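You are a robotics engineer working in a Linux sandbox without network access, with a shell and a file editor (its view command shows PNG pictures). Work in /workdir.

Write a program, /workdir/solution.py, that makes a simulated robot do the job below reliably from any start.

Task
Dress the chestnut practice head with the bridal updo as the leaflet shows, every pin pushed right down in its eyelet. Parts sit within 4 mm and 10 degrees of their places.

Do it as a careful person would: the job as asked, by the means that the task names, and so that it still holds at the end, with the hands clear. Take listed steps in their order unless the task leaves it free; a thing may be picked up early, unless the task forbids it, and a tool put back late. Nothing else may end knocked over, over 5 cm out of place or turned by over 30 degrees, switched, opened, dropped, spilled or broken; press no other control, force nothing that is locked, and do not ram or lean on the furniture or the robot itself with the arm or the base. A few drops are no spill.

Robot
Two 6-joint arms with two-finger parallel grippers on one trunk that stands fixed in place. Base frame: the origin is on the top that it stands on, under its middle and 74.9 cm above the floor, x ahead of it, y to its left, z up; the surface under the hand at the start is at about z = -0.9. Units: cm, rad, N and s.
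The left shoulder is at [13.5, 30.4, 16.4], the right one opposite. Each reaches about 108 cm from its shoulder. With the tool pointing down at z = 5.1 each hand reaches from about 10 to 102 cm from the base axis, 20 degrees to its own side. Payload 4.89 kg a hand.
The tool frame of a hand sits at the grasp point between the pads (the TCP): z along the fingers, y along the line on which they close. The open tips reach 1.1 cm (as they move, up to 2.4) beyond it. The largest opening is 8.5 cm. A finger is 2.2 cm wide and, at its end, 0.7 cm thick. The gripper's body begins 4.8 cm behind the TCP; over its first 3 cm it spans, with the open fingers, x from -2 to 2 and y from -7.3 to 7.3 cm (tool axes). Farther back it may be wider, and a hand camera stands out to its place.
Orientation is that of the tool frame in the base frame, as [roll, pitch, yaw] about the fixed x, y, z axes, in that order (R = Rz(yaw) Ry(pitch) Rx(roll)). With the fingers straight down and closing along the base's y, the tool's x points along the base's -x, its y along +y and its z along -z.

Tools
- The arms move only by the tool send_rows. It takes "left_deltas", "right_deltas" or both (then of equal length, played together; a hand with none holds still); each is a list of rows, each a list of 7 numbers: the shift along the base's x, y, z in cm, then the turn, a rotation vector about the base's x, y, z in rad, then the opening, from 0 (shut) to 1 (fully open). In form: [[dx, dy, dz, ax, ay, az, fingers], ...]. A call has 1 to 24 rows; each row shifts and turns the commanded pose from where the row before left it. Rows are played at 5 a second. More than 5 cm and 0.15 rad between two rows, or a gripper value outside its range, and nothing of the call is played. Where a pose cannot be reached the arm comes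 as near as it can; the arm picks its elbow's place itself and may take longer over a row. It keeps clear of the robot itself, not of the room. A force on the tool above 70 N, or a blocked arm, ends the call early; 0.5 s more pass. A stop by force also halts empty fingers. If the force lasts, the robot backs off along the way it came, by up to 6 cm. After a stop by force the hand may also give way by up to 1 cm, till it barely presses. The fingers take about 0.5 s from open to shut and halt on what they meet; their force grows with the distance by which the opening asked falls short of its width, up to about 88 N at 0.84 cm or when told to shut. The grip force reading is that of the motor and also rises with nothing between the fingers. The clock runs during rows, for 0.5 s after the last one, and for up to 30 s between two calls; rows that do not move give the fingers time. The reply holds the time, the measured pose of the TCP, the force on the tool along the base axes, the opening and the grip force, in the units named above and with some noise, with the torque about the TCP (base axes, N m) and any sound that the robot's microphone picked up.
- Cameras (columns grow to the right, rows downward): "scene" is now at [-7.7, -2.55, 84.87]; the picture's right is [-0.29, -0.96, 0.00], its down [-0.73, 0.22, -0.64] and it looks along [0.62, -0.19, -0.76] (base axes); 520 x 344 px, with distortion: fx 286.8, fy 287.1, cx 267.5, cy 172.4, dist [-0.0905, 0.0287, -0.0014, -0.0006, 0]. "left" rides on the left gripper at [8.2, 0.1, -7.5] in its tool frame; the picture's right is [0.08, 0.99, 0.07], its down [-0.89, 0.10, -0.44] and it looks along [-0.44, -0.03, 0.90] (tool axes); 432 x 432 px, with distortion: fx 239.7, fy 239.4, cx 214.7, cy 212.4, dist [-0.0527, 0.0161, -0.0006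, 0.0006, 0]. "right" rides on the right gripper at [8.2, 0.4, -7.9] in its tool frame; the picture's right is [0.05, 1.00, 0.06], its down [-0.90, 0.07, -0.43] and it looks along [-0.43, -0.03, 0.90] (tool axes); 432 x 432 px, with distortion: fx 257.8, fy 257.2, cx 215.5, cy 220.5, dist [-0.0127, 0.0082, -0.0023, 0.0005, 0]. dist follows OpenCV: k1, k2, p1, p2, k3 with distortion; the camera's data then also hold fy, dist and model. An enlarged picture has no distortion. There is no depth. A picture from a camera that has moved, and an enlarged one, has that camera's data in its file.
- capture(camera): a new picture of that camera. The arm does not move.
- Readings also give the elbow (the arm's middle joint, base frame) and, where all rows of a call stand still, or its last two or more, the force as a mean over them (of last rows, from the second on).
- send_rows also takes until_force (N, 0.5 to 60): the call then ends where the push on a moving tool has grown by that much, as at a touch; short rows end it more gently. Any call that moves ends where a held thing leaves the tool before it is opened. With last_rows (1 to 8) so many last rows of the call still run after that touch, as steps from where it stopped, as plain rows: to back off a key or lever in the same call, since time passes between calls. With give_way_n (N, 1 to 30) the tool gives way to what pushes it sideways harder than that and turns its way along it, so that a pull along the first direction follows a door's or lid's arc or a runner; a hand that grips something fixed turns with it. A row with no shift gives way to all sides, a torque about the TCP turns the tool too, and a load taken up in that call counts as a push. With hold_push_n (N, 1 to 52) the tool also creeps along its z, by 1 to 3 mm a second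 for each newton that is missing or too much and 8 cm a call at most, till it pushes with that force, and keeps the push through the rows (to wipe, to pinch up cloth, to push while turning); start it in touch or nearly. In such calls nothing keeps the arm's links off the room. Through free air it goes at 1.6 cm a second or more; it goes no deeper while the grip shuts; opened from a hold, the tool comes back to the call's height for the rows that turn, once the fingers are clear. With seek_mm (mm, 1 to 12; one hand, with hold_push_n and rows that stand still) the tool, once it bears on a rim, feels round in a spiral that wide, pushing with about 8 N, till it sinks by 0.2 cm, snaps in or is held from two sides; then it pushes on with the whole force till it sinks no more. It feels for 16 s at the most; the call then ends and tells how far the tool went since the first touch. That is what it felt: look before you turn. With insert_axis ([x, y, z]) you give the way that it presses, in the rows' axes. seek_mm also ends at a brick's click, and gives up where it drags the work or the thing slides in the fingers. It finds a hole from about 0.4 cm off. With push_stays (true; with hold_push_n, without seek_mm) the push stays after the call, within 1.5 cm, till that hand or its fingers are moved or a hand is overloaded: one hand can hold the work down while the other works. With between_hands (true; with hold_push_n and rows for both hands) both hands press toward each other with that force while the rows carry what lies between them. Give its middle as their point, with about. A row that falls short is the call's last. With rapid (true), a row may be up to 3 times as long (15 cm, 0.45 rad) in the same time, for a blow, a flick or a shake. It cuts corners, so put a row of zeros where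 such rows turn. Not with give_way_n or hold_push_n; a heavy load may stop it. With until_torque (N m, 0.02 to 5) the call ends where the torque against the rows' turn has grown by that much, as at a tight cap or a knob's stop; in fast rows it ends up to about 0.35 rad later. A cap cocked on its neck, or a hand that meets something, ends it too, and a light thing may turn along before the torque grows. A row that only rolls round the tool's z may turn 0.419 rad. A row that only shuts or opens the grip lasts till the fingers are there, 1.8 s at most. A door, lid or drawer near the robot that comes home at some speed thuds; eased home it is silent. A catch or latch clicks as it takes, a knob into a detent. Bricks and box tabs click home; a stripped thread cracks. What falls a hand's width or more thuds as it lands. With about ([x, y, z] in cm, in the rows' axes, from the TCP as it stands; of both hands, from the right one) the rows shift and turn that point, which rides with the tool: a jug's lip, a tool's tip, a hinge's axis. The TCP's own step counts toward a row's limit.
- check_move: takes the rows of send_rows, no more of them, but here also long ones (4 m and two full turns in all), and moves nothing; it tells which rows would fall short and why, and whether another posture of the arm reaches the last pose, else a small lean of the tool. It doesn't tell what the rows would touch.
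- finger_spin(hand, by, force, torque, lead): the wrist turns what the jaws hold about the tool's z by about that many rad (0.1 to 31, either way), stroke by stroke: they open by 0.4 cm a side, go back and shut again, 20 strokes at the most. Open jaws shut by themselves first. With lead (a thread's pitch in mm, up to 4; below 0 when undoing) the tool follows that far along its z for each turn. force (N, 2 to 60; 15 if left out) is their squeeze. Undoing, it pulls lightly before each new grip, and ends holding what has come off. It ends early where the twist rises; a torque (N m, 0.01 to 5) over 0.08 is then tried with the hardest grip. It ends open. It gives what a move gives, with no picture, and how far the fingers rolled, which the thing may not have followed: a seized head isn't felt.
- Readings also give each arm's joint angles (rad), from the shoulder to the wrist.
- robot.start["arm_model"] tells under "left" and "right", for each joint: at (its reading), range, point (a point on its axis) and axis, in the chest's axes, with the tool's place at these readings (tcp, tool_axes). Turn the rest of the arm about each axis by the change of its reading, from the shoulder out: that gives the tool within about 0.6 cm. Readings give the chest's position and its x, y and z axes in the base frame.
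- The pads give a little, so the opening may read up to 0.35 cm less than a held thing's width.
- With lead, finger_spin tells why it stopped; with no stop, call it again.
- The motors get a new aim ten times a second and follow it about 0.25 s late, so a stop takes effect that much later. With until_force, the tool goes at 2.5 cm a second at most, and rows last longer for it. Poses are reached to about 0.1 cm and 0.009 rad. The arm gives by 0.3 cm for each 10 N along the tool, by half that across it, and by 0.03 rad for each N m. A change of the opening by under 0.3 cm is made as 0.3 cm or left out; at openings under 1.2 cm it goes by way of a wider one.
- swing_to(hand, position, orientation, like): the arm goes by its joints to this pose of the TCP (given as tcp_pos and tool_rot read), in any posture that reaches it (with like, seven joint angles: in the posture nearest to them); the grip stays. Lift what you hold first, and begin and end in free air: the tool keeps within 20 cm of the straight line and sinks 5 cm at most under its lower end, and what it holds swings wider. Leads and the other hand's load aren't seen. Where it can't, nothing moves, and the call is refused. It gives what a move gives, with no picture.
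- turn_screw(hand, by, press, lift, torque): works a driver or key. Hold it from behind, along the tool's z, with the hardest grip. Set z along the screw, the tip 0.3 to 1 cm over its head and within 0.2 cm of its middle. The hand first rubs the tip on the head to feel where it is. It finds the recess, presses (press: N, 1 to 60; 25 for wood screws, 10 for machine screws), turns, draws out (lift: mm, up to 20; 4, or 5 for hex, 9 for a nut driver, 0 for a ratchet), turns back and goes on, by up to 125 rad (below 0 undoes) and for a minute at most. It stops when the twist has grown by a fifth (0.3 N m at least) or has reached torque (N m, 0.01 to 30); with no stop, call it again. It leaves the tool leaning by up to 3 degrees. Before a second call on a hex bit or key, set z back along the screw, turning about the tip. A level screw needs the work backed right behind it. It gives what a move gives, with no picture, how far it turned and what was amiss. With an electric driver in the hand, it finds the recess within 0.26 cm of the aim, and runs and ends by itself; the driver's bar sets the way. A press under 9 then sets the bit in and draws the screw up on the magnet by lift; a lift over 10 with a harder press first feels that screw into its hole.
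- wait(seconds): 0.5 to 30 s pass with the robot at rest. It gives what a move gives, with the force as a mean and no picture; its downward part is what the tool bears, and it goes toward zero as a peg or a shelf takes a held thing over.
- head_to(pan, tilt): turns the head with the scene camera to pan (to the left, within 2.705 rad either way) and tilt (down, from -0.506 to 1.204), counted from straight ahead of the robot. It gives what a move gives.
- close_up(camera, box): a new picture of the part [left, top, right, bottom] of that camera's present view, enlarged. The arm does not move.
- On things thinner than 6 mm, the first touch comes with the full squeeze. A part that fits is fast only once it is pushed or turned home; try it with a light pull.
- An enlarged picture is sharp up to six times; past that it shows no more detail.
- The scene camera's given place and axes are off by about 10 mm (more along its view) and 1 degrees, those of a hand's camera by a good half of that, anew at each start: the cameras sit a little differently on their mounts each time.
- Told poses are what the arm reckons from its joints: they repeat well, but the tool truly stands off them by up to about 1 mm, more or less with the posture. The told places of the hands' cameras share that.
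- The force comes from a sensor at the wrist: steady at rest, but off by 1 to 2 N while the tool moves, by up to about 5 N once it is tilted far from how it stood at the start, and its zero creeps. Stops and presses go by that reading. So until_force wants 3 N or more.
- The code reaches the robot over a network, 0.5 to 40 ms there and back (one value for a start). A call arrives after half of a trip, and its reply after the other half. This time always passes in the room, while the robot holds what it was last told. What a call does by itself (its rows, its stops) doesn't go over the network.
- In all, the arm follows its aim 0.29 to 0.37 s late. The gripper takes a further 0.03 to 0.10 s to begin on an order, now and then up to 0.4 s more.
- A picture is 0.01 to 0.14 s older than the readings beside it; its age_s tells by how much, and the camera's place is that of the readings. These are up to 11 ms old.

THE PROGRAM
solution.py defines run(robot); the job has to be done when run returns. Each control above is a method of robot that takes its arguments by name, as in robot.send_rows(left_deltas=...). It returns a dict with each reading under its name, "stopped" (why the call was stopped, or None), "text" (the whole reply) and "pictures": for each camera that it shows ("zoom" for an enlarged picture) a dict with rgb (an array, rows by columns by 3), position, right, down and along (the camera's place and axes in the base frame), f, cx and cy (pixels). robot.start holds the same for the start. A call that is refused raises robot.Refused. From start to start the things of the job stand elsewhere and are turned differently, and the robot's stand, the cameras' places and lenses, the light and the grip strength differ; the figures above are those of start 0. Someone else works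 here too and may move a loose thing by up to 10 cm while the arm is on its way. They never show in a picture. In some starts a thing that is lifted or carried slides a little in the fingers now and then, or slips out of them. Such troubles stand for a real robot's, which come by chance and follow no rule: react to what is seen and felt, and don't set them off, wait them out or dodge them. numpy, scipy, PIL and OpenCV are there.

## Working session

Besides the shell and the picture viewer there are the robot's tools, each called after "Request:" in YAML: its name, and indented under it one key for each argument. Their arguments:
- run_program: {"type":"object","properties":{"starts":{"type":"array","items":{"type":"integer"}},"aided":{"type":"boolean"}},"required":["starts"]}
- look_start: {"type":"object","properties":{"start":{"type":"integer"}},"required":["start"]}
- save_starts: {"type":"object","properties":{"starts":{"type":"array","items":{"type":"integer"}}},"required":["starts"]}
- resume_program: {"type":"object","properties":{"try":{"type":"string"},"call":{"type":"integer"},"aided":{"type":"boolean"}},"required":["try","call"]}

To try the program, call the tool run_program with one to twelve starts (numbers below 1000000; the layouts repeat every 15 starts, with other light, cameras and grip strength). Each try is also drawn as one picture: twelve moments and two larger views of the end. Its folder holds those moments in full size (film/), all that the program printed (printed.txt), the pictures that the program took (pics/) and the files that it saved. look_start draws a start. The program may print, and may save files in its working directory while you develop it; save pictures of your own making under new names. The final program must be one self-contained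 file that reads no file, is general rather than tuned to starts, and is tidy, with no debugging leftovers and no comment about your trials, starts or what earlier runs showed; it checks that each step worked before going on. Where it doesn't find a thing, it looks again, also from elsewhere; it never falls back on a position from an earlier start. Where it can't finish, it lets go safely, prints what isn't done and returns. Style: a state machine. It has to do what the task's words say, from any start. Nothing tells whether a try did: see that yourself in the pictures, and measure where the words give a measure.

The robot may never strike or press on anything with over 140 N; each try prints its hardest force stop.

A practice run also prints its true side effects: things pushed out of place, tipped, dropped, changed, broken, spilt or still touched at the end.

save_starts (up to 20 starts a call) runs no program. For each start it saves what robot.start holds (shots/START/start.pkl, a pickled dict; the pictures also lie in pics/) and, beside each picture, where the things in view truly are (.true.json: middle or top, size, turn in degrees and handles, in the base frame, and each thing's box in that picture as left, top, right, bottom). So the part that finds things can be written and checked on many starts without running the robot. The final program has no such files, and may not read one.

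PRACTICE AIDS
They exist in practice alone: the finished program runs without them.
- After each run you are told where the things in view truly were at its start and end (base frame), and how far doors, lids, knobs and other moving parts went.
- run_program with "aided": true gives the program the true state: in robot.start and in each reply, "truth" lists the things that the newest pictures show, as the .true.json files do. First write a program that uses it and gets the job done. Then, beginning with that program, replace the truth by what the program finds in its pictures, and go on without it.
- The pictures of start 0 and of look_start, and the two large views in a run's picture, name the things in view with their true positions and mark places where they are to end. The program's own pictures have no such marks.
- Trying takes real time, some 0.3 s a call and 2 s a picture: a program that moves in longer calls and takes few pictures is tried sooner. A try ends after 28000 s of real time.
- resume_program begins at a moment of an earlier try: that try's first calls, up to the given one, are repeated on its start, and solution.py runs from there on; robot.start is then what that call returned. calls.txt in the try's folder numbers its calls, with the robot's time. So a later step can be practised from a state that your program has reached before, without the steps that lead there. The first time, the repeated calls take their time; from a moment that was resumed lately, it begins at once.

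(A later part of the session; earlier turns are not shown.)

```bash
cd /workdir && wc src/*.py && cat src/h_job.py
```

```text
   307   1740  13397 src/a_core.py
    73    342   3595 src/b_cam.py
   202   1115   9668 src/c_see.py
   221   1454  11853 src/d_shape.py
    20    107   1031 src/dbg.py
    72    519   4713 src/dbg2.py
   230   1640  13169 src/e_find.py
   275   1592  14177 src/f_arm.py
   153   1001   8446 src/g_bench.py
   284   1976  15122 src/g_plan.py
   421   2263  21156 src/h_job.py
    23    181   1534 src/x.py
    38    146   2203 src/x0.py
    66    204   3173 src/x1.py
    24    101   1205 src/x2.py
    19     46    845 src/x3.py
    72    258   3877 src/x4.py
    33    134   2312 src/x5.py
    33    134   2312 src/x6.py
  2566  14953 133788 total


# ---------------------------------------------------------------- the job

class Job:
    """The state machine. Each state is a method that returns the next state."""
    MOST_SETBACKS = 30
    # For the left arm, from the head's foot: where the camera goes and what it looks at. The right arm mirrors them.
    SURVEY = (((12, 16, 45), (2, 16, 0)), ((14, 44, 45), (-4, 32, 0)), ((-12, 58, 45), (-18, 36, 0)),
              ((-24, 38, 48), (-2, 26, 0)), ((-30, 8, 48), (-14, 10, 0)), ((-16, 35, 66), (-32, 35, 8)))

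    def __init__(self, robot):
        self.robot, self.random = robot, np.random.default_rng(0)
        self.bench = Bench(np.array([80.0, 0, 0]), 0.0)
        self.arms = [Arm(robot, hand, self.obstacles) for hand in HANDS]
        self.arms[0].partner, self.arms[1].partner = self.arms[::-1]
        self.part = self.move = self.hold = self.seat = self.put = None
        self.hair, self.views, self.shaken = {}, [], set()
        self.surveys = self.setbacks = self.retries = self.misses = self.detours = 0
        self.gauged = self.direct = False
        self.in_doubt = True

    def obstacles(self):
        return self.bench.obstacles()

    def run(self):
        state = self.find_head
        while state:
            state = self.step(state)
        if self.bench.wanted():
            print("Not done:", ", ".join(self.bench.wanted()))

    def step(self, state):
        try:
            return state()
        except (Setback, self.robot.Refused) as trouble:
            print(f"Setback in {state.__name__}: {trouble}.")
            self.setbacks += 1
            self.in_doubt |= isinstance(trouble, Mislaid)
            return self.recover if self.setbacks < self.MOST_SETBACKS + 5 else None

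    # -- states that find the work

    def find_head(self):
        for arm in self.arms:
            arm.park()
        for pan, tilt in ((0.0, 0.85), (0.3, 0.75), (-0.3, 0.75), (0.0, 0.6)):
            self.robot.head_to(pan=pan, tilt=tilt)
            found = find_head_roughly(Picture(self.robot.capture(camera="scene")["pictures"]["scene"], np.zeros(6)))
            if found:
                self.bench, self.hair = Bench(*found), {}
                return self.calibrate
        raise Setback("the head was not found")

    def calibrate(self):
        """Looks at the stub's eyelet from all sides: that gives its place and the errors of the cameras' mounts."""
        tops, hair = [], {}
        for arm in self.arms:
            arm.partner.park()
            fit = self.fit_mount(arm)
            tops.append(fit.point)
            self.bench.set_head(np.mean(tops, 0), (fit.point[2] + 0.9) / HEAD_HEIGHT)
            angles, radii = grid(np.arange(60) * np.pi / 30, np.arange(2, 5.5, 0.3))
            hair[arm] = colours([view for view, _ in fit.views], fit.point - 2.7 * UP + heading(angles) * radii[:, None])
        if norm(tops[0] - tops[1]) > 0.5:
            raise Setback("the two cameras disagree about the stub")
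        self.hair = hair
        return self.survey

    def fit_mount(self, arm):
        fit, sights, eyes = MountFit(self.bench.top), sights_round((0.7, 0.95, 1.25), 12), []
        for _ in range(16):
            if len(fit.views) < 3:
                aims = ((0, -0.25),) if len(fit.views) < 2 else ((-0.5, -0.5), (0.5, -0.5), (0, 0.12), (-0.5, 0), (0.5, 0))
                distances = (22, 28) if len(fit.views) < 2 else (14, 19, 30)
                postures = np.vstack([arm.viewpoints(fit.point, sights, distance, aim)[0]
                                      for distance in distances for aim in aims])
            cameras = arm.camera_pose(*arm.linkage.pose(postures))
            merits = fit.gain(*cameras) - 0.3 * arm.effort(postures) - sum(9 * (norm(cameras[0] - eye) < 4) for eye in eyes)
            arm.travel(postures[np.argmax(merits + self.random.uniform(0, 0.3, len(merits)))])
< truncated lines 174-219 >
...e.scale) > 0.035:
            raise Mislaid("the ring's size does not agree with the head's")
        bench.set_head(bench.top, scale)
        screw = find_screws(pictures, bench.head, bench.scale)
        if screw is None:
            raise Mislaid("the screws of the head's foot were not found")
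        bench.direction, self.gauged = wrap(screw - np.pi / 4, np.pi / 2), True

    def look_at(self, thing, points):
        """Close pictures of a thing from two sides, by the nearer arm if that gets a plain view of the points."""
        others = self.bench.things(thing)
        blockers = [obstacle for other in others for obstacle in other.obstacles()]
        pictures = []
        for _ in range(2):
            views = []
            for arm in sorted(self.arms, key=lambda arm: norm(arm.linkage.base - thing.centre) - 15 * (arm is self.arm)):
                if not views or views[0][1] > 0.3:
                    in_the_way = blockers + arm.partner.body(0)
                    views.append((*arm.best_view(points, in_the_way, (0.65, 0.9, 1.15, 1.4), (27, 38), pictures), arm))
            posture, _, arm = min(views, key=lambda view: view[1])
            if posture is None:
                raise Setback(f"there is no view of the {thing.name}")
            arm.travel(posture)
            pictures.append(arm.close_up(thing.centre, 2 * thing.shape.section.reach + 4))
        mask_above(pictures, [other for other in others if not isinstance(other.shape, Pin)], thing.centre[2] + 1)
        return pictures

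    # -- states that fetch a part

    def inspect(self):
        """Chooses the next part, one that lies badly before one that stands, and finds its exact pose."""
        bench = self.bench
        if not bench.wanted():
            return self.finish
        if not bench.next_parts():
            return self.survey
        part = self.part = min(bench.next_parts(),
                               key=lambda thing: 3 * bench.troubles(thing) + thing.axis[2] - 2 * (thing is self.part))
        is_pin = isinstance(part.shape, Pin)
        if is_pin and bench.bearer(part.name) in self.shaken:
            self.see_worn(bench.bearer(part.name))
        self.views = self.look_at(part, part.landmarks())
        seen = bench.locate(part, self.views)
        bulk, shaft = seen.share(self.views, part.shape.bulk, 0.4), is_pin * seen.share(self.views, part.shape.pieces[:1])
        if bulk * (1 + 2.5 * shaft) < (0.35 if bench.troubles(part) else 0.5):
            raise Mislaid(f"the {part.name} is not where it was")
        part.centre, part.axes = seen.centre, seen.axes
        return self.plan

    def plan(self):
        """Plans to bring the part straight to a seat, or else to a better place on the table."""
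        bench, part = self.bench, self.part
        obstacles, seats = bench.obstacles(part), Poses.into(*bench.seats(), 3.0)
        holds = holds_for(part.shape)
        for hold in holds:
            hold.cost += self.random.uniform(0, 4 * bench.troubles(part))

        def aside(arm):
            return resting_poses(arm, part, bench)

        direct = plan_move(self.arms, part, holds, Poses.of(part, 36), lambda arm: seats, obstacles)
        self.move, patience = direct, 4 + 3 * self.detours
        if not direct or direct.cost > patience + 4:
            detour = plan_move(self.arms, part, holds, Poses.of(part, 36), aside, obstacles)
            if isinstance(part.shape, Pin) and (not detour or detour.take.cost > 4.5):
                detour = min(filter(None, (detour, plan_rescue(self.arms, part, aside, bench))),
                             key=lambda move: move.take.cost - 2 * (move is detour), default=None)
            if detour and (not direct or detour.cost + patience < direct.cost):
                self.move = detour
        if not self.move:
            raise Setback(f"there is no way to take the {part.name}")
        self.arm, self.put, self.direct = self.move.arm, self.move.put, self.move is direct
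        return self.pick

    def pick(self):
        arm, take, part = self.arm, self.move.take, self.part
        arm.set_grip(take.opening)
        arm.go_to(take.place + take.empty_way, take.axes)
        picture = arm.close_up(part.centre, 2 * part.shape.section.reach + 2)
        if part.share([picture], part.shape.bulk, 0.5) < 0.3 / (1 + 3 * self.bench.troubles(part)):
            raise Setback(f"the {part.name} seems to have moved")
        arm.slide(take.place + 0.2 * take.empty_way, take.axes) and arm.slide(take.place, take.axes, 0.25)
        if norm(arm.place - take.place) > 0.45:
            raise Mislaid(f"the fingers met something at the {part.name}")
        arm.set_grip(take.hold.width - (0.9 * part.shape.radius if part.name == "curl" else 0.8))
        arm.settle()
        if not arm.grips():
            raise Mislaid(f"the fingers missed the {part.name}")
        self.hold, arm.load = take.hold.as_seen(part, arm), take.hold.load(part.shape)
        self.retries = self.misses = 0
        self.bench.loose.remove(part)
        if not arm.slide(arm.place + take.loaded_way, until_force=15) or not arm.grips():
            arm.set_grip(take.opening)
            raise Mislaid(f"the {part.name} did not come along")
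        return self.carry

    def carry(self):
        arm, put = self.arm, self.put
        arm.go_to(put.place + put.loaded_way, put.axes)
        if not arm.grips():
            raise Mislaid(f"the {self.part.name} slipped out")
        return self.align if self.direct else self.lay_down

    def lay_down(self):
        arm, put, part = self.arm, self.put, self.part
        arm.slide(put.place + UP, put.axes) and arm.slide(put.place, put.axes, 0.25, 3)
        laid = self.hold.carried(part.shape, arm)
        part.centre, part.axes = laid.centre, laid.axes
        self.let_go()
        self.bench.loose.append(part)
        self.detours += 1
        if self.detours > 4:
            raise Setback(f"the {part.name} finds no good place on the table")
        return self.inspect

    def let_go(self):
        arm = self.arm
        arm.set_grip(self.hold.width + self.hold.plays[-1])
        self.hold, arm.load = None, arm.load[:0]
        arm.slide(arm.place + self.put.empty_way, until_force=10)

    # -- states that fit a part

    def align(self):
        """Holds the part just over its seat, sees how it truly sits in the fingers, and sets it right."""
        arm, bench, put = self.arm, self.bench, self.put
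        seats, depth = bench.seats()
        self.seat = min(seats, key=lambda seat: norm(seat.centre - put.centre))
        arm.slide(self.at_rim() + UP, put.axes)
        held = self.see_held()
        if held is None:
            return self.try_again()
        self.hold = self.hold.as_seen(held, arm)
        # The part is set upright, or else as nearly upright as its loose fit needs.
        lean = unit(held.axis * [1, 1, 0]) * min(norm(held.axis[:2]), 0.06)
        goals = [Poses.into([self.seat], depth, 1.0, swung(held.axes, way), 10) for way in (UP, UP + lean)]
        stances = [best_stance(arm, self.hold, held.shape, poses, bench.obstacles()) for poses in goals]
        if not any(stances):
            raise Setback(f"the {held.name} sits badly in the fingers")
        self.put = min(filter(None, stances), key=lambda stance: stance.cost + 2 * (stance is stances[1]))
        if norm(turn_between(arm.axes, self.put.axes)) < 0.25:
            return self.lower
        arm.slide(arm.place + 2 * UP)
        arm.go_to(self.at_rim() + 3 * UP, self.put.axes)
        return self.try_again()

    def at_rim(self):
        """Where the tool is when the held part is about to enter its seat."""
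        return self.put.place + (self.seat.centre[2] - self.put.centre[2] + self.bench.seats()[1]) * UP

    def try_again(self):
        self.retries += 1
        if self.retries > 5:
            raise Setback(f"the {self.part.name} does not go in")
        return self.align

    def see_held(self):
        """The held part as its own hand's camera and the other one show it; for a retry it takes a view more."""
        arm, watcher, shape = self.arm, self.arm.partner, self.part.shape
        expected = self.hold.carried(shape, arm)
        blockers = self.bench.obstacles()[1:] + arm.fingers() + expected.bulk()
        if isinstance(shape, Hoop):
            points, width, elevations = expected.landmarks(), 2 * shape.radius + 3, (0.6, 0.8, 1.0)
        else:
            eyelet = self.seat.centre + shape.collar * UP
            points = np.vstack([eyelet + 0.3 * UP, expected.centre + np.c_[[shape.bottom, shape.bottom + 1.2]] * expected.axis])
            width, elevations = 8, (0.3, 0.45, 0.6, 0.8)
        picture, plain, partial, spoilt = arm.close_up(points.mean(0), width), [], [], []
        if in_sight(picture.place, points, blockers, 0.9).min() < 0:
            picture, partial = None, [picture]
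        while len(plain) < 2 + min(self.retries, 1):
            if picture is None:
                posture, _ = watcher.best_view(points, blockers + arm.body(0), elevations, (24, 32), plain, spoilt)
                if posture is None:
                    raise Setback(f"there is no view of the held {shape.name}")
                watcher.travel(posture)
                picture = watcher.close_up(points.mean(0), width)
            confusing = isinstance(shape, Pin) and len(spoilt) < 3 and brass_behind(picture, expected) > 0.13
            (spoilt if confusing else plain).append(picture)
            picture = None
        self.views = partial + plain
        if isinstance(shape, Hoop):
            held, telling = refit(expected, shape.pieces[1:], self.views, 0.3, 0.05), shape.pieces[1:]
        else:
            for picture in self.views:
                register(picture, eyelet, shape.scale)
            held, telling = fit_held_pin(expected, self.views, arm.axes[:, 1]), shape.pieces[:-1]
        return held if held.share(plain, telling) > 0.25 / (1 + self.retries) else None

    def lower(self):
        """Lowers the part into its seat, after each miss a little to another side, and lets it go.

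        A pin that is half in pulls its bun or ring into place, if that sits askew.
        """
        arm, put, is_pin = self.arm, self.put, isinstance(self.part.shape, Pin)
        rim = self.at_rim() + min(0.11 * self.misses, 0.24) * heading(2.4 * self.misses)
        arm.slide(rim + 0.7 * UP, put.axes)
        arm.slide(rim + 0.3 * UP, put.axes)
        arm.slide(rim - 0.9 * UP, put.axes, 0.12, 3)
        if arm.place[2] > rim[2] - 0.75:
            arm.slide(rim + UP, until_force=15)
            self.misses += 1
            return self.try_again()
        shift = self.bench.correction(self.seat) if is_pin else np.zeros(3)
        if shift.any():
            arm.slide(arm.place + shift, put.axes, 0.1, 3)
        arm.slide(np.r_[arm.place[:2], put.place[2]], put.axes, 0.25, 3)
        self.let_go()
        self.bench.worn.append(self.seat)
        self.detours = 0
        if shift.any():
            self.see_worn(self.bench.bearer(self.seat.name))
        return self.press if is_pin else self.check_hoop

    def check_hoop(self):
        """Makes sure that the bun or ring is on the head. The ring may have turned the bun on its way down."""
        self.shaken = set(self.bench.worn)
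        if not self.see_worn(self.seat, is_new=True):
            self.bench.worn.pop()
            raise Mislaid(f"the {self.seat.name} is not on the head")
        return self.inspect

    def see_worn(self, hoop, is_new=False):
        """Finds how the bun or ring sits on the head by its free eyelets. Returns whether they were seen."""
        vacant = self.bench.vacant(hoop.landmarks())
        eyelets = list(itertools.compress(hoop.shape.pieces[1:], vacant))
        self.views = self.look_at(hoop, hoop.landmarks()[vacant])
        fits = [refit(Thing(hoop.shape, hoop.centre, turn(UP, part * hoop.shape.pitch) @ hoop.axes), eyelets, self.views,
                      [0.3, 0.3, 0.3 * is_new], [0.05 * is_new, 0.05 * is_new, 0.05]) for part in np.linspace(-0.3, 0.3, 5)]
        seen = max(fits, key=lambda fit: fit.share(self.views, eyelets) - 0.3 * norm(fit.centre - hoop.centre))
        if seen.share(self.views, eyelets) < 0.3:
            return False
        self.bench.move_worn(hoop, seen)
        self.shaken.discard(hoop)
        return True

    def press(self):
        """Pushes the pin right down with the shut fingertips; where they stop tells whether it is home."""
        seat, bench, choices = self.seat, self.bench, []
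        for arm, hold in itertools.product(self.arms, pressing_holds(seat.shape)):
            stance = best_stance(arm, hold, seat.shape, Poses.of(seat, 24, 2.5), bench.obstacles(seat))
            if stance:
                detour = norm(turn_between(arm.axes, stance.axes)) if arm is self.arm else 4
                choices.append((hold.cost + stance.cost + detour, arm, stance))
        if not choices:
            raise Setback(f"there is no way to press the {seat.name}")
        _, arm, stance = min(choices, key=lambda choice: choice[0])
        self.arm = arm
        arm.set_grip(0)
        arm.go_to(stance.place + stance.loaded_way, stance.axes)
        for force in (6, 25, 6):
            arm.slide(stance.place - (0.5 + 0.04 * force) * UP, stance.axes, 0.2, force)
            proud = self.proud = arm.place[2] - stance.place[2]
            arm.back_off()
            if force < 10 and not 0.15 < proud < seat.shape.collar - seat.shape.bottom - 0.5:
                break
        if not -0.6 < proud < 0.35:
            bench.worn.pop()
            raise Mislaid(f"the {seat.name} is not in its eyelet")
        return self.inspect

    # -- states that end things

    def recover(self):
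        """Gets the hand into free air and chooses where to take the job up again."""
        arm = self.arm
        arm.settle()
        self.shaken = set(self.bench.worn[:2])
        if self.part:
            self.bench.trouble_spots.append(self.part.centre)
        if self.hold and not arm.grips():
            self.hold, arm.load, self.in_doubt = None, arm.load[:0], True
        arm.back_off()
        if self.hold:
            return self.set_aside
        if self.setbacks >= self.MOST_SETBACKS:
            return self.finish
        if not self.hair:
            return self.find_head
        return self.survey if self.in_doubt else self.inspect

    def set_aside(self):
        """Plans to lay the held part on the table, or else to put it back."""
        rest = resting_poses(self.arm, self.hold.carried(self.part.shape, self.arm), self.bench)
        self.put = best_stance(self.arm, self.hold, self.part.shape, rest, self.bench.obstacles()) or self.move.take
        self.direct = False
        return self.carry

    def finish(self):
        for arm in (self.arm, self.arm.partner):
            arm.park()


def run(robot):
    Job(robot).run()
```

```bash
cd /workdir && sed -n 68,125p src/h_job.py
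```

```text
        self.hair = hair
        return self.survey

    def fit_mount(self, arm):
        fit, sights, eyes = MountFit(self.bench.top), sights_round((0.7, 0.95, 1.25), 12), []
        for _ in range(16):
            if len(fit.views) < 3:
                aims = ((0, -0.25),) if len(fit.views) < 2 else ((-0.5, -0.5), (0.5, -0.5), (0, 0.12), (-0.5, 0), (0.5, 0))
                distances = (22, 28) if len(fit.views) < 2 else (14, 19, 30)
                postures = np.vstack([arm.viewpoints(fit.point, sights, distance, aim)[0]
                                      for distance in distances for aim in aims])
            cameras = arm.camera_pose(*arm.linkage.pose(postures))
            merits = fit.gain(*cameras) - 0.3 * arm.effort(postures) - sum(9 * (norm(cameras[0] - eye) < 4) for eye in eyes)
            arm.travel(postures[np.argmax(merits + self.random.uniform(0, 0.3, len(merits)))])
            width = 12 if len(fit.views) < 2 else 6
            picture = arm.close_up(fit.point, width)
            eyes.append(picture.place)
            eyelet = find_eyelet(picture, fit.point, width)
            if eyelet is not None:
                fit.add(picture, picture.project(eyelet))
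                arm.fix = fit.fix
            if np.sum(fit.misses < 0.12) >= 9:
                return fit
        raise Setback(f"the {arm.hand} camera does not find the stub's eyelet")

    def survey(self):
        """Looks over the whole table, each time from somewhat other places, and takes stock."""
        bench, pictures = self.bench, []
        for arm in self.arms[::-1]:
            mirror, own = np.array([1, np.sign(arm.linkage.base[1]), 1]), []
            arm.set_grip(MAX_OPENING)
            arm.partner.park()
            for view in self.SURVEY:
                view = view + self.random.uniform(-1, 1, (2, 3)) * [(12, 12, 4), (6, 6, 0)] * min(self.surveys, 1)
                arm.look_from(*bench.at(mirror * view))
                own += arm.overview()
            arm.palette.learn(self.hair[arm], colours(own, bench.area(1.0, (-22, 14), (-45, 45))))
            pictures += own
        self.surveys += 1
        mask_above(pictures, [bench.head] + bench.worn, bench.floor + 5)
        if not self.gauged:
            self.gauge(pictures)
        bench.take_stock(pictures)
        if not bench.next_parts() or (bench.missing() and self.surveys < 3):
            raise Mislaid(f"not every {bench.missing()[0]} was found")
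        self.in_doubt = False
        return self.inspect

    def gauge(self, pictures):
        """Finds the size of the things from how far the ring lies below the stub, and the way that the head faces."""
        bench = self.bench
        places = bench.area(1.0)
        ring = find_hoop(bench.kit["ring"], pictures, places[norm(places - bench.at((0, 0, 0))) > 10])
        if ring is None:
            raise Mislaid("the ring was not found")
        views = self.look_at(ring, ring.landmarks())
        ring = max((fit_hoop(kit(scale)["ring"], ring.centre, views) for scale in np.arange(0.88, 1.13, 0.015)),
                   key=lambda fit: fit.share(views, fit.shape.pieces[1:], 0.08))
```

```bash
cd /workdir && cat src/f_arm.py
```

```text
# ---------------------------------------------------------------- one arm

def sights_round(elevations, count):
    """Lines of sight from all round, looking down by the given angles."""
    bearings, elevations = grid(np.arange(count) * 2 * np.pi / count, elevations)
    return heading(bearings) * np.cos(elevations)[:, None] - UP * np.sin(elevations)[:, None]


class Arm:
    """Moves one arm round the obstacles and works its gripper and camera."""

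    def __init__(self, robot, hand, surroundings):
        self.robot, self.hand, self.surroundings = robot, hand, surroundings
        self.linkage = Linkage(robot.start["arm_model"][hand], np.array(robot.start["chest position"]))
        self.partner = self.haven = None
        self.load = np.zeros((0, 4))
        self.fix, self.palette = np.zeros(6), Palette()
        self.random = np.random.default_rng(0)
        self._read(robot.start)
        self.grip = min(self.opening, MAX_OPENING)
        self.lens = {k: v for k, v in robot.start["pictures"][hand].items() if k != "rgb"}
        first = Picture(robot.start["pictures"][hand], self.fix)
        self.picture_size = first.size
        self.mount_place = (first.place - self.place) @ self.axes
        self.mount_axes = self.axes.T @ first.axes

    def _read(self, reply):
        self.place = np.array(reply[self.hand + "_tcp_pos"], float)
        self.axes = Rotation.from_euler("xyz", reply[self.hand + "_tool_rot"]).as_matrix()
        self.force = np.array(reply[self.hand + "_wrist_force"], float)
        self.opening = float(reply[self.hand + "_gripper_width"])
        self.squeeze = float(reply[self.hand + "_grip_force"])
        self.posture = self.linkage.solve(self.place, self.axes)[0]
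        self.stopped = reply["stopped"]
        self.settled = False

    # -- what is in the way

    def body(self, spare=1.8):
        """This arm as obstacles; with nothing to spare, the fingers are left out."""
        centres, radii = hand_balls(self.opening, False)
        kept = centres[:, 2] < (np.inf if spare else -1.5)
        links, link_radii = self.linkage.balls(self.posture)
        return [Balls(self.place + centres[kept] @ self.axes.T, radii[kept] + spare),
                *map(Balls, np.array_split(links, 2), np.array_split(link_radii + spare, 2))]

    def fingers(self):
        """The fingers as obstacles to a view."""
        middles = [(0, side * (self.opening / 2 + 0.6), tip_reach(self.opening) - 3) for side in (-1, 1)]
        return [Box(self.place + self.axes @ middle, self.axes, (2 * FINGER_HALF_WIDTH, 1.2, 6)) for middle in middles]

    def gaps(self, postures, obstacles, opening=None):
        """The arm's clearance in each posture: roughly with its load, or to the fingertips at a given opening."""
        if opening is None:
            centres, radii = hand_balls(self.opening, False)
            centres, radii, enough = np.vstack([centres, self.load[:, :3]]), np.r_[radii, self.load[:, 3]], 4.0
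        else:
            centres, radii = hand_balls(opening, True)
            radii, enough = radii + 0.3 * (radii > 0), 1.2
        links, link_radii = self.linkage.balls(postures)
        gaps = clearance(links, link_radii, obstacles) / (1 if opening is None else 4)
        gaps[self.linkage.folded(postures)] = -9.0
        free = np.flatnonzero(gaps > (-3 if opening is None else -0.8))
        places, axes = self.linkage.pose(postures[free])
        hand = places[:, None] + centres @ axes.transpose(0, 2, 1)
        gaps[free] = np.minimum(gaps[free], clearance(hand, radii, obstacles, enough))
        return gaps

    def rate(self, places, axes, obstacles, opening=None):
        """Postures and clearances for tool poses; a pose out of reach has a clearance of minus infinity."""
        postures, reached = self.linkage.solve(places, axes)
        gaps = np.full(len(postures), -np.inf)
        gaps[reached] = self.gaps(postures[reached], obstacles, opening)
        return postures, gaps

    def effort(self, postures):
        return norm((postures - self.posture) * Linkage.WEIGHT)

    # -- planning

    def _route(self, goal, margin=1.5):
        """Postures that lead from here to the goal, clear of everything, or None."""
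        obstacles = self.surroundings() + self.partner.body()
        ends = np.stack([self.posture, goal])
        end_gaps = self.gaps(ends, obstacles) - 0.15

        def free(a, b):
            steps = np.linspace(a, b, int(norm((b - a) * Linkage.WEIGHT) / 0.05) + 2)
            leeway = (end_gaps + 2.5 * norm((steps[:, None] - ends) * Linkage.WEIGHT)).min(1)
            return bool(np.all(self.gaps(steps, obstacles) >= np.minimum(margin, leeway)))

        if free(*ends):
            return list(ends)
        route = self._grow_trees(ends, free)
        if route is None:
            return None
        route = [q for a, b in zip(route, route[1:]) for q in (a, (a + b) / 2)] + [goal]
        short, at = [route[0]], 0
        while at < len(route) - 1:
            at = next(k for k in range(len(route) - 1, at, -1) if k == at + 1 or free(route[at], route[k]))
            short.append(route[at])
        return short

    def _grow_trees(self, ends, free):
        """Grows a random tree of free postures from each end until the two join."""
        trees = [[[ends[0]]], [[ends[1]]]]
        spread = np.array([0.25, 0.3, 0.4, 0.5, 0.4, 0.4])
        for step in range(1200):
            near, far = trees[step % 2], trees[1 - step % 2]
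            aim = ends[0] + (ends[1] - ends[0]) * self.random.uniform(-0.1, 1.1) + self.random.normal(size=6) * spread
            aim = np.clip(aim - [0, 0.25, 0, 0, 0, 0], Linkage.LOW, Linkage.HIGH)
            branch = min(near, key=lambda b: norm((b[-1] - aim) * Linkage.WEIGHT))
            stride = self.random.uniform(0.15, 1.0) / norm((aim - branch[-1]) * Linkage.WEIGHT)
            new = branch[-1] + (aim - branch[-1]) * min(1.0, stride)
            if not free(branch[-1], new):
                continue
            near.append(branch + [new])
            facing = min(far, key=lambda b: norm((b[-1] - new) * Linkage.WEIGHT))
            if free(new, facing[-1]):
                route = near[-1] + facing[::-1]
                return route if step % 2 == 0 else route[::-1]
        return None

    # -- moving

    def _play(self, rows, **options):
        for first in range(0, len(rows), 24):
            batch = [[float(v) for v in row] for row in rows[first:first + 24]]
            reply = self.robot.send_rows(**{self.hand + "_deltas": batch}, **options)
            self._read(reply)
            if self.stopped:
                break
        return reply

    def _row(self, shift=(0, 0, 0), rotation=(0, 0, 0)):
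        return [*shift, *rotation, np.clip(self.grip / MAX_OPENING, 0, 1)]

    def travel(self, goal, insist=True):
        """Goes to a posture through free air. If this arm insists, the other one makes room where it has to."""
        pace, self.haven = 0.65 if len(self.load) else 0.9, None
        for _ in range(3):
            route = self.gaps(goal[None], self.partner.body())[0] > 1.4 and self._route(goal)
            if not route and insist and not len(self.partner.load):
                self.partner.park(insist=False)
                route = self._route(goal)
            if not route:
                raise Setback(f"the {self.hand} arm finds no free way")
            dense = np.vstack([np.linspace(a, b, 200) for a, b in zip(route, route[1:])])
            places, axes = self.linkage.pose(dense)
            turns = Rotation.from_matrix(axes[1:] @ axes[:-1].transpose(0, 2, 1)).magnitude()
            spent = np.r_[0, np.cumsum(np.maximum(norm(np.diff(places, axis=0)) / 5, turns / 0.15))] / pace
            speeds = np.r_[0.4, np.ones(int(spent[-1]) + 1), 0.4]
            marks = np.r_[0, np.cumsum(speeds)] * spent[-1] / speeds.sum()
            places, axes = self.linkage.pose(np.stack([np.interp(marks, spent, q) for q in dense.T], 1))
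            turns = Rotation.from_matrix(axes[1:] @ axes[:-1].transpose(0, 2, 1)).as_rotvec()
            self._play([self._row(s, t) for s, t in zip(np.diff(places, axis=0), turns)])
            if self.stopped:
                raise Mislaid(f"the {self.hand} arm was stopped: {self.stopped}")
            if norm(self.place - places[-1]) < 1.0:
                return
        raise Setback(f"the {self.hand} arm fell short")

    def go_to(self, place, axes):
        self.travel(self.linkage.solve(place, axes)[0])

    def park(self, insist=True):
        self.travel(np.array([0.9 * np.sign(self.linkage.base[1]), -0.1, 1.45, 1.35, 0, 0]), insist)

    def slide(self, place, axes=None, step=0.5, until_force=5.0):
        """Goes straight to a pose, `step` cm a row. Returns whether it got there without meeting that force."""
        shift, self.haven = place - self.place, self.place if self.haven is None else self.haven
        rotation = np.zeros(3) if axes is None else turn_between(self.axes, axes)
        count = int(max(norm(shift) / step, norm(rotation) / 0.06)) + 1
        self._play([self._row(shift / count, rotation / count)] * count, until_force=until_force)
        return not self.stopped

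    def back_off(self):
        """Returns to where the last way through free air ended."""
        if self.haven is not None:
            self.slide(self.haven, until_force=15)

        self.grip = float(np.clip(opening, 0, MAX_OPENING))
        self._play([self._row()])

    def grips(self):
        """Whether something keeps the fingers apart."""
        return self.squeeze > 2.5 and self.opening > 0.07

    # -- looking

    def camera_pose(self, place, axes):
        """Where the camera truly is when the tool is at this pose."""
        return (place + axes @ (self.mount_place + self.mount_axes @ self.fix[:3]),
                axes @ self.mount_axes @ Rotation.from_rotvec(self.fix[3:]).as_matrix())

    def viewpoints(self, target, sights, distances, aim=(0.0, -0.2)):
        """Free postures that see the target along the given lines of sight, at `aim` (tangents) in the picture.

        Returns the postures and, for each, the index of its line of sight.
        """
        index, rolls = grid(np.arange(len(sights)), np.arange(0, 2 * np.pi, np.pi / 9))
        eye, eye_axes = self.camera_pose(np.zeros(3), np.eye(3))
        line = eye_axes @ unit([*aim, 1.0])
        frames = np.array([np.stack([*across(s), s], 1) for s in sights])
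        axes = frames[index] @ turn(UP, rolls) @ np.stack([*across(line), line])
        places = target - (sights * np.reshape(distances, (-1, 1)))[index] - axes @ eye
        postures, gaps = self.rate(places, axes, self.surroundings() + self.partner.body())
        good = (gaps > 1.5) & (postures[:, 2] > 0.35)
        return postures[good], index[good]

    def look_from(self, eye, target):
        """Brings the camera as near as it can to this view."""
        sights = np.vstack([unit(target - eye), sights_round((0.85, 1.05, 1.25, 1.45), 16)])
        postures, index = self.viewpoints(target, sights, norm(target - eye), (0, -0.3))
        if not len(postures):
            raise Setback(f"the {self.hand} camera gets no view of the table")
        self.travel(postures[np.argmin(self.effort(postures) + 10 * angle_between(sights[index], sights[0]))])

    def best_view(self, points, blockers, elevations, distances, earlier=(), spoilt=()):
        """The posture that best shows the points, and its flaw.

        It looks from another side than the earlier pictures, and against another background than the spoilt ones.
        """
        target = points.mean(0)
        sights = np.tile(sights_round(elevations, 16), (len(distances), 1))
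        distances = np.repeat(distances, len(sights) // len(distances))
        eyes = target - sights * distances[:, None]
        flaws = np.mean([ramp(in_sight(eyes, point, blockers), 0.45, -0.1) for point in points], 0)
        for picture in earlier:
            apart = norm(np.cross(sights, unit(target - picture.place)))
            flaws = flaws + 0.8 * ramp(apart, 0.75, 0.2) ** 2
        for picture in spoilt:
            flaws = flaws + 0.8 * ramp(np.abs(wrap(bearing(sights) - bearing(target - picture.place))), 0.35, 0.2)
        postures, index = self.viewpoints(target, sights, distances)
        if not len(postures):
            return None, np.inf
        best = np.argmin(self.effort(postures) + (20 * flaws + 0.1 * distances)[index])
        return postures[best], flaws[index[best]]

    def settle(self):
        """Lets the arm come fully to rest."""
        if not self.settled:
            self._play([self._row()] * 2)
            self.settled = True

    def mask_fingers(self, picture):
        for side in (-1, 1):
            picture.mask(self.place + finger_corners(self.opening, side, 0.1) @ self.axes.T)

    def enlarge(self, box):
        self.settle()
        reply = self.robot.close_up(camera=self.hand, box=[int(round(v)) for v in box])
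        picture = Picture(reply["pictures"]["zoom"], self.fix, self.palette)
        self.mask_fingers(picture)
        self.partner.mask_fingers(picture)
        return picture

    def close_up(self, target, width):
        """An enlarged picture, about `width` cm wide at the target."""
        eye, eye_axes = self.camera_pose(self.place, self.axes)
        local = (target - eye) @ eye_axes
        depth, lens, size = max(local[2], 1.0), self.lens, self.picture_size
        flat = local[:2] / depth
        k1, k2 = lens["dist"][:2] if lens.get("dist") is not None else (0, 0)
        pixel = lens["f"] * flat * (1 + k1 * (flat @ flat) + k2 * (flat @ flat) ** 2) + [lens["cx"], lens["cy"]]
        half = np.clip(width / 2 * lens["f"] / depth, size.min() / 12, size.min() / 2 - 1)
        pixel = np.clip(pixel, half, size - half)
        return self.enlarge([*(pixel - half), *(pixel + half)])

    def overview(self):
        """Two pictures that cover the part of the view that is free of the fingers."""
        width, side = self.picture_size[0], 0.6 * self.picture_size[1]
        return [self.enlarge([left, 0, left + side, side]) for left in (0, width - side)]
```

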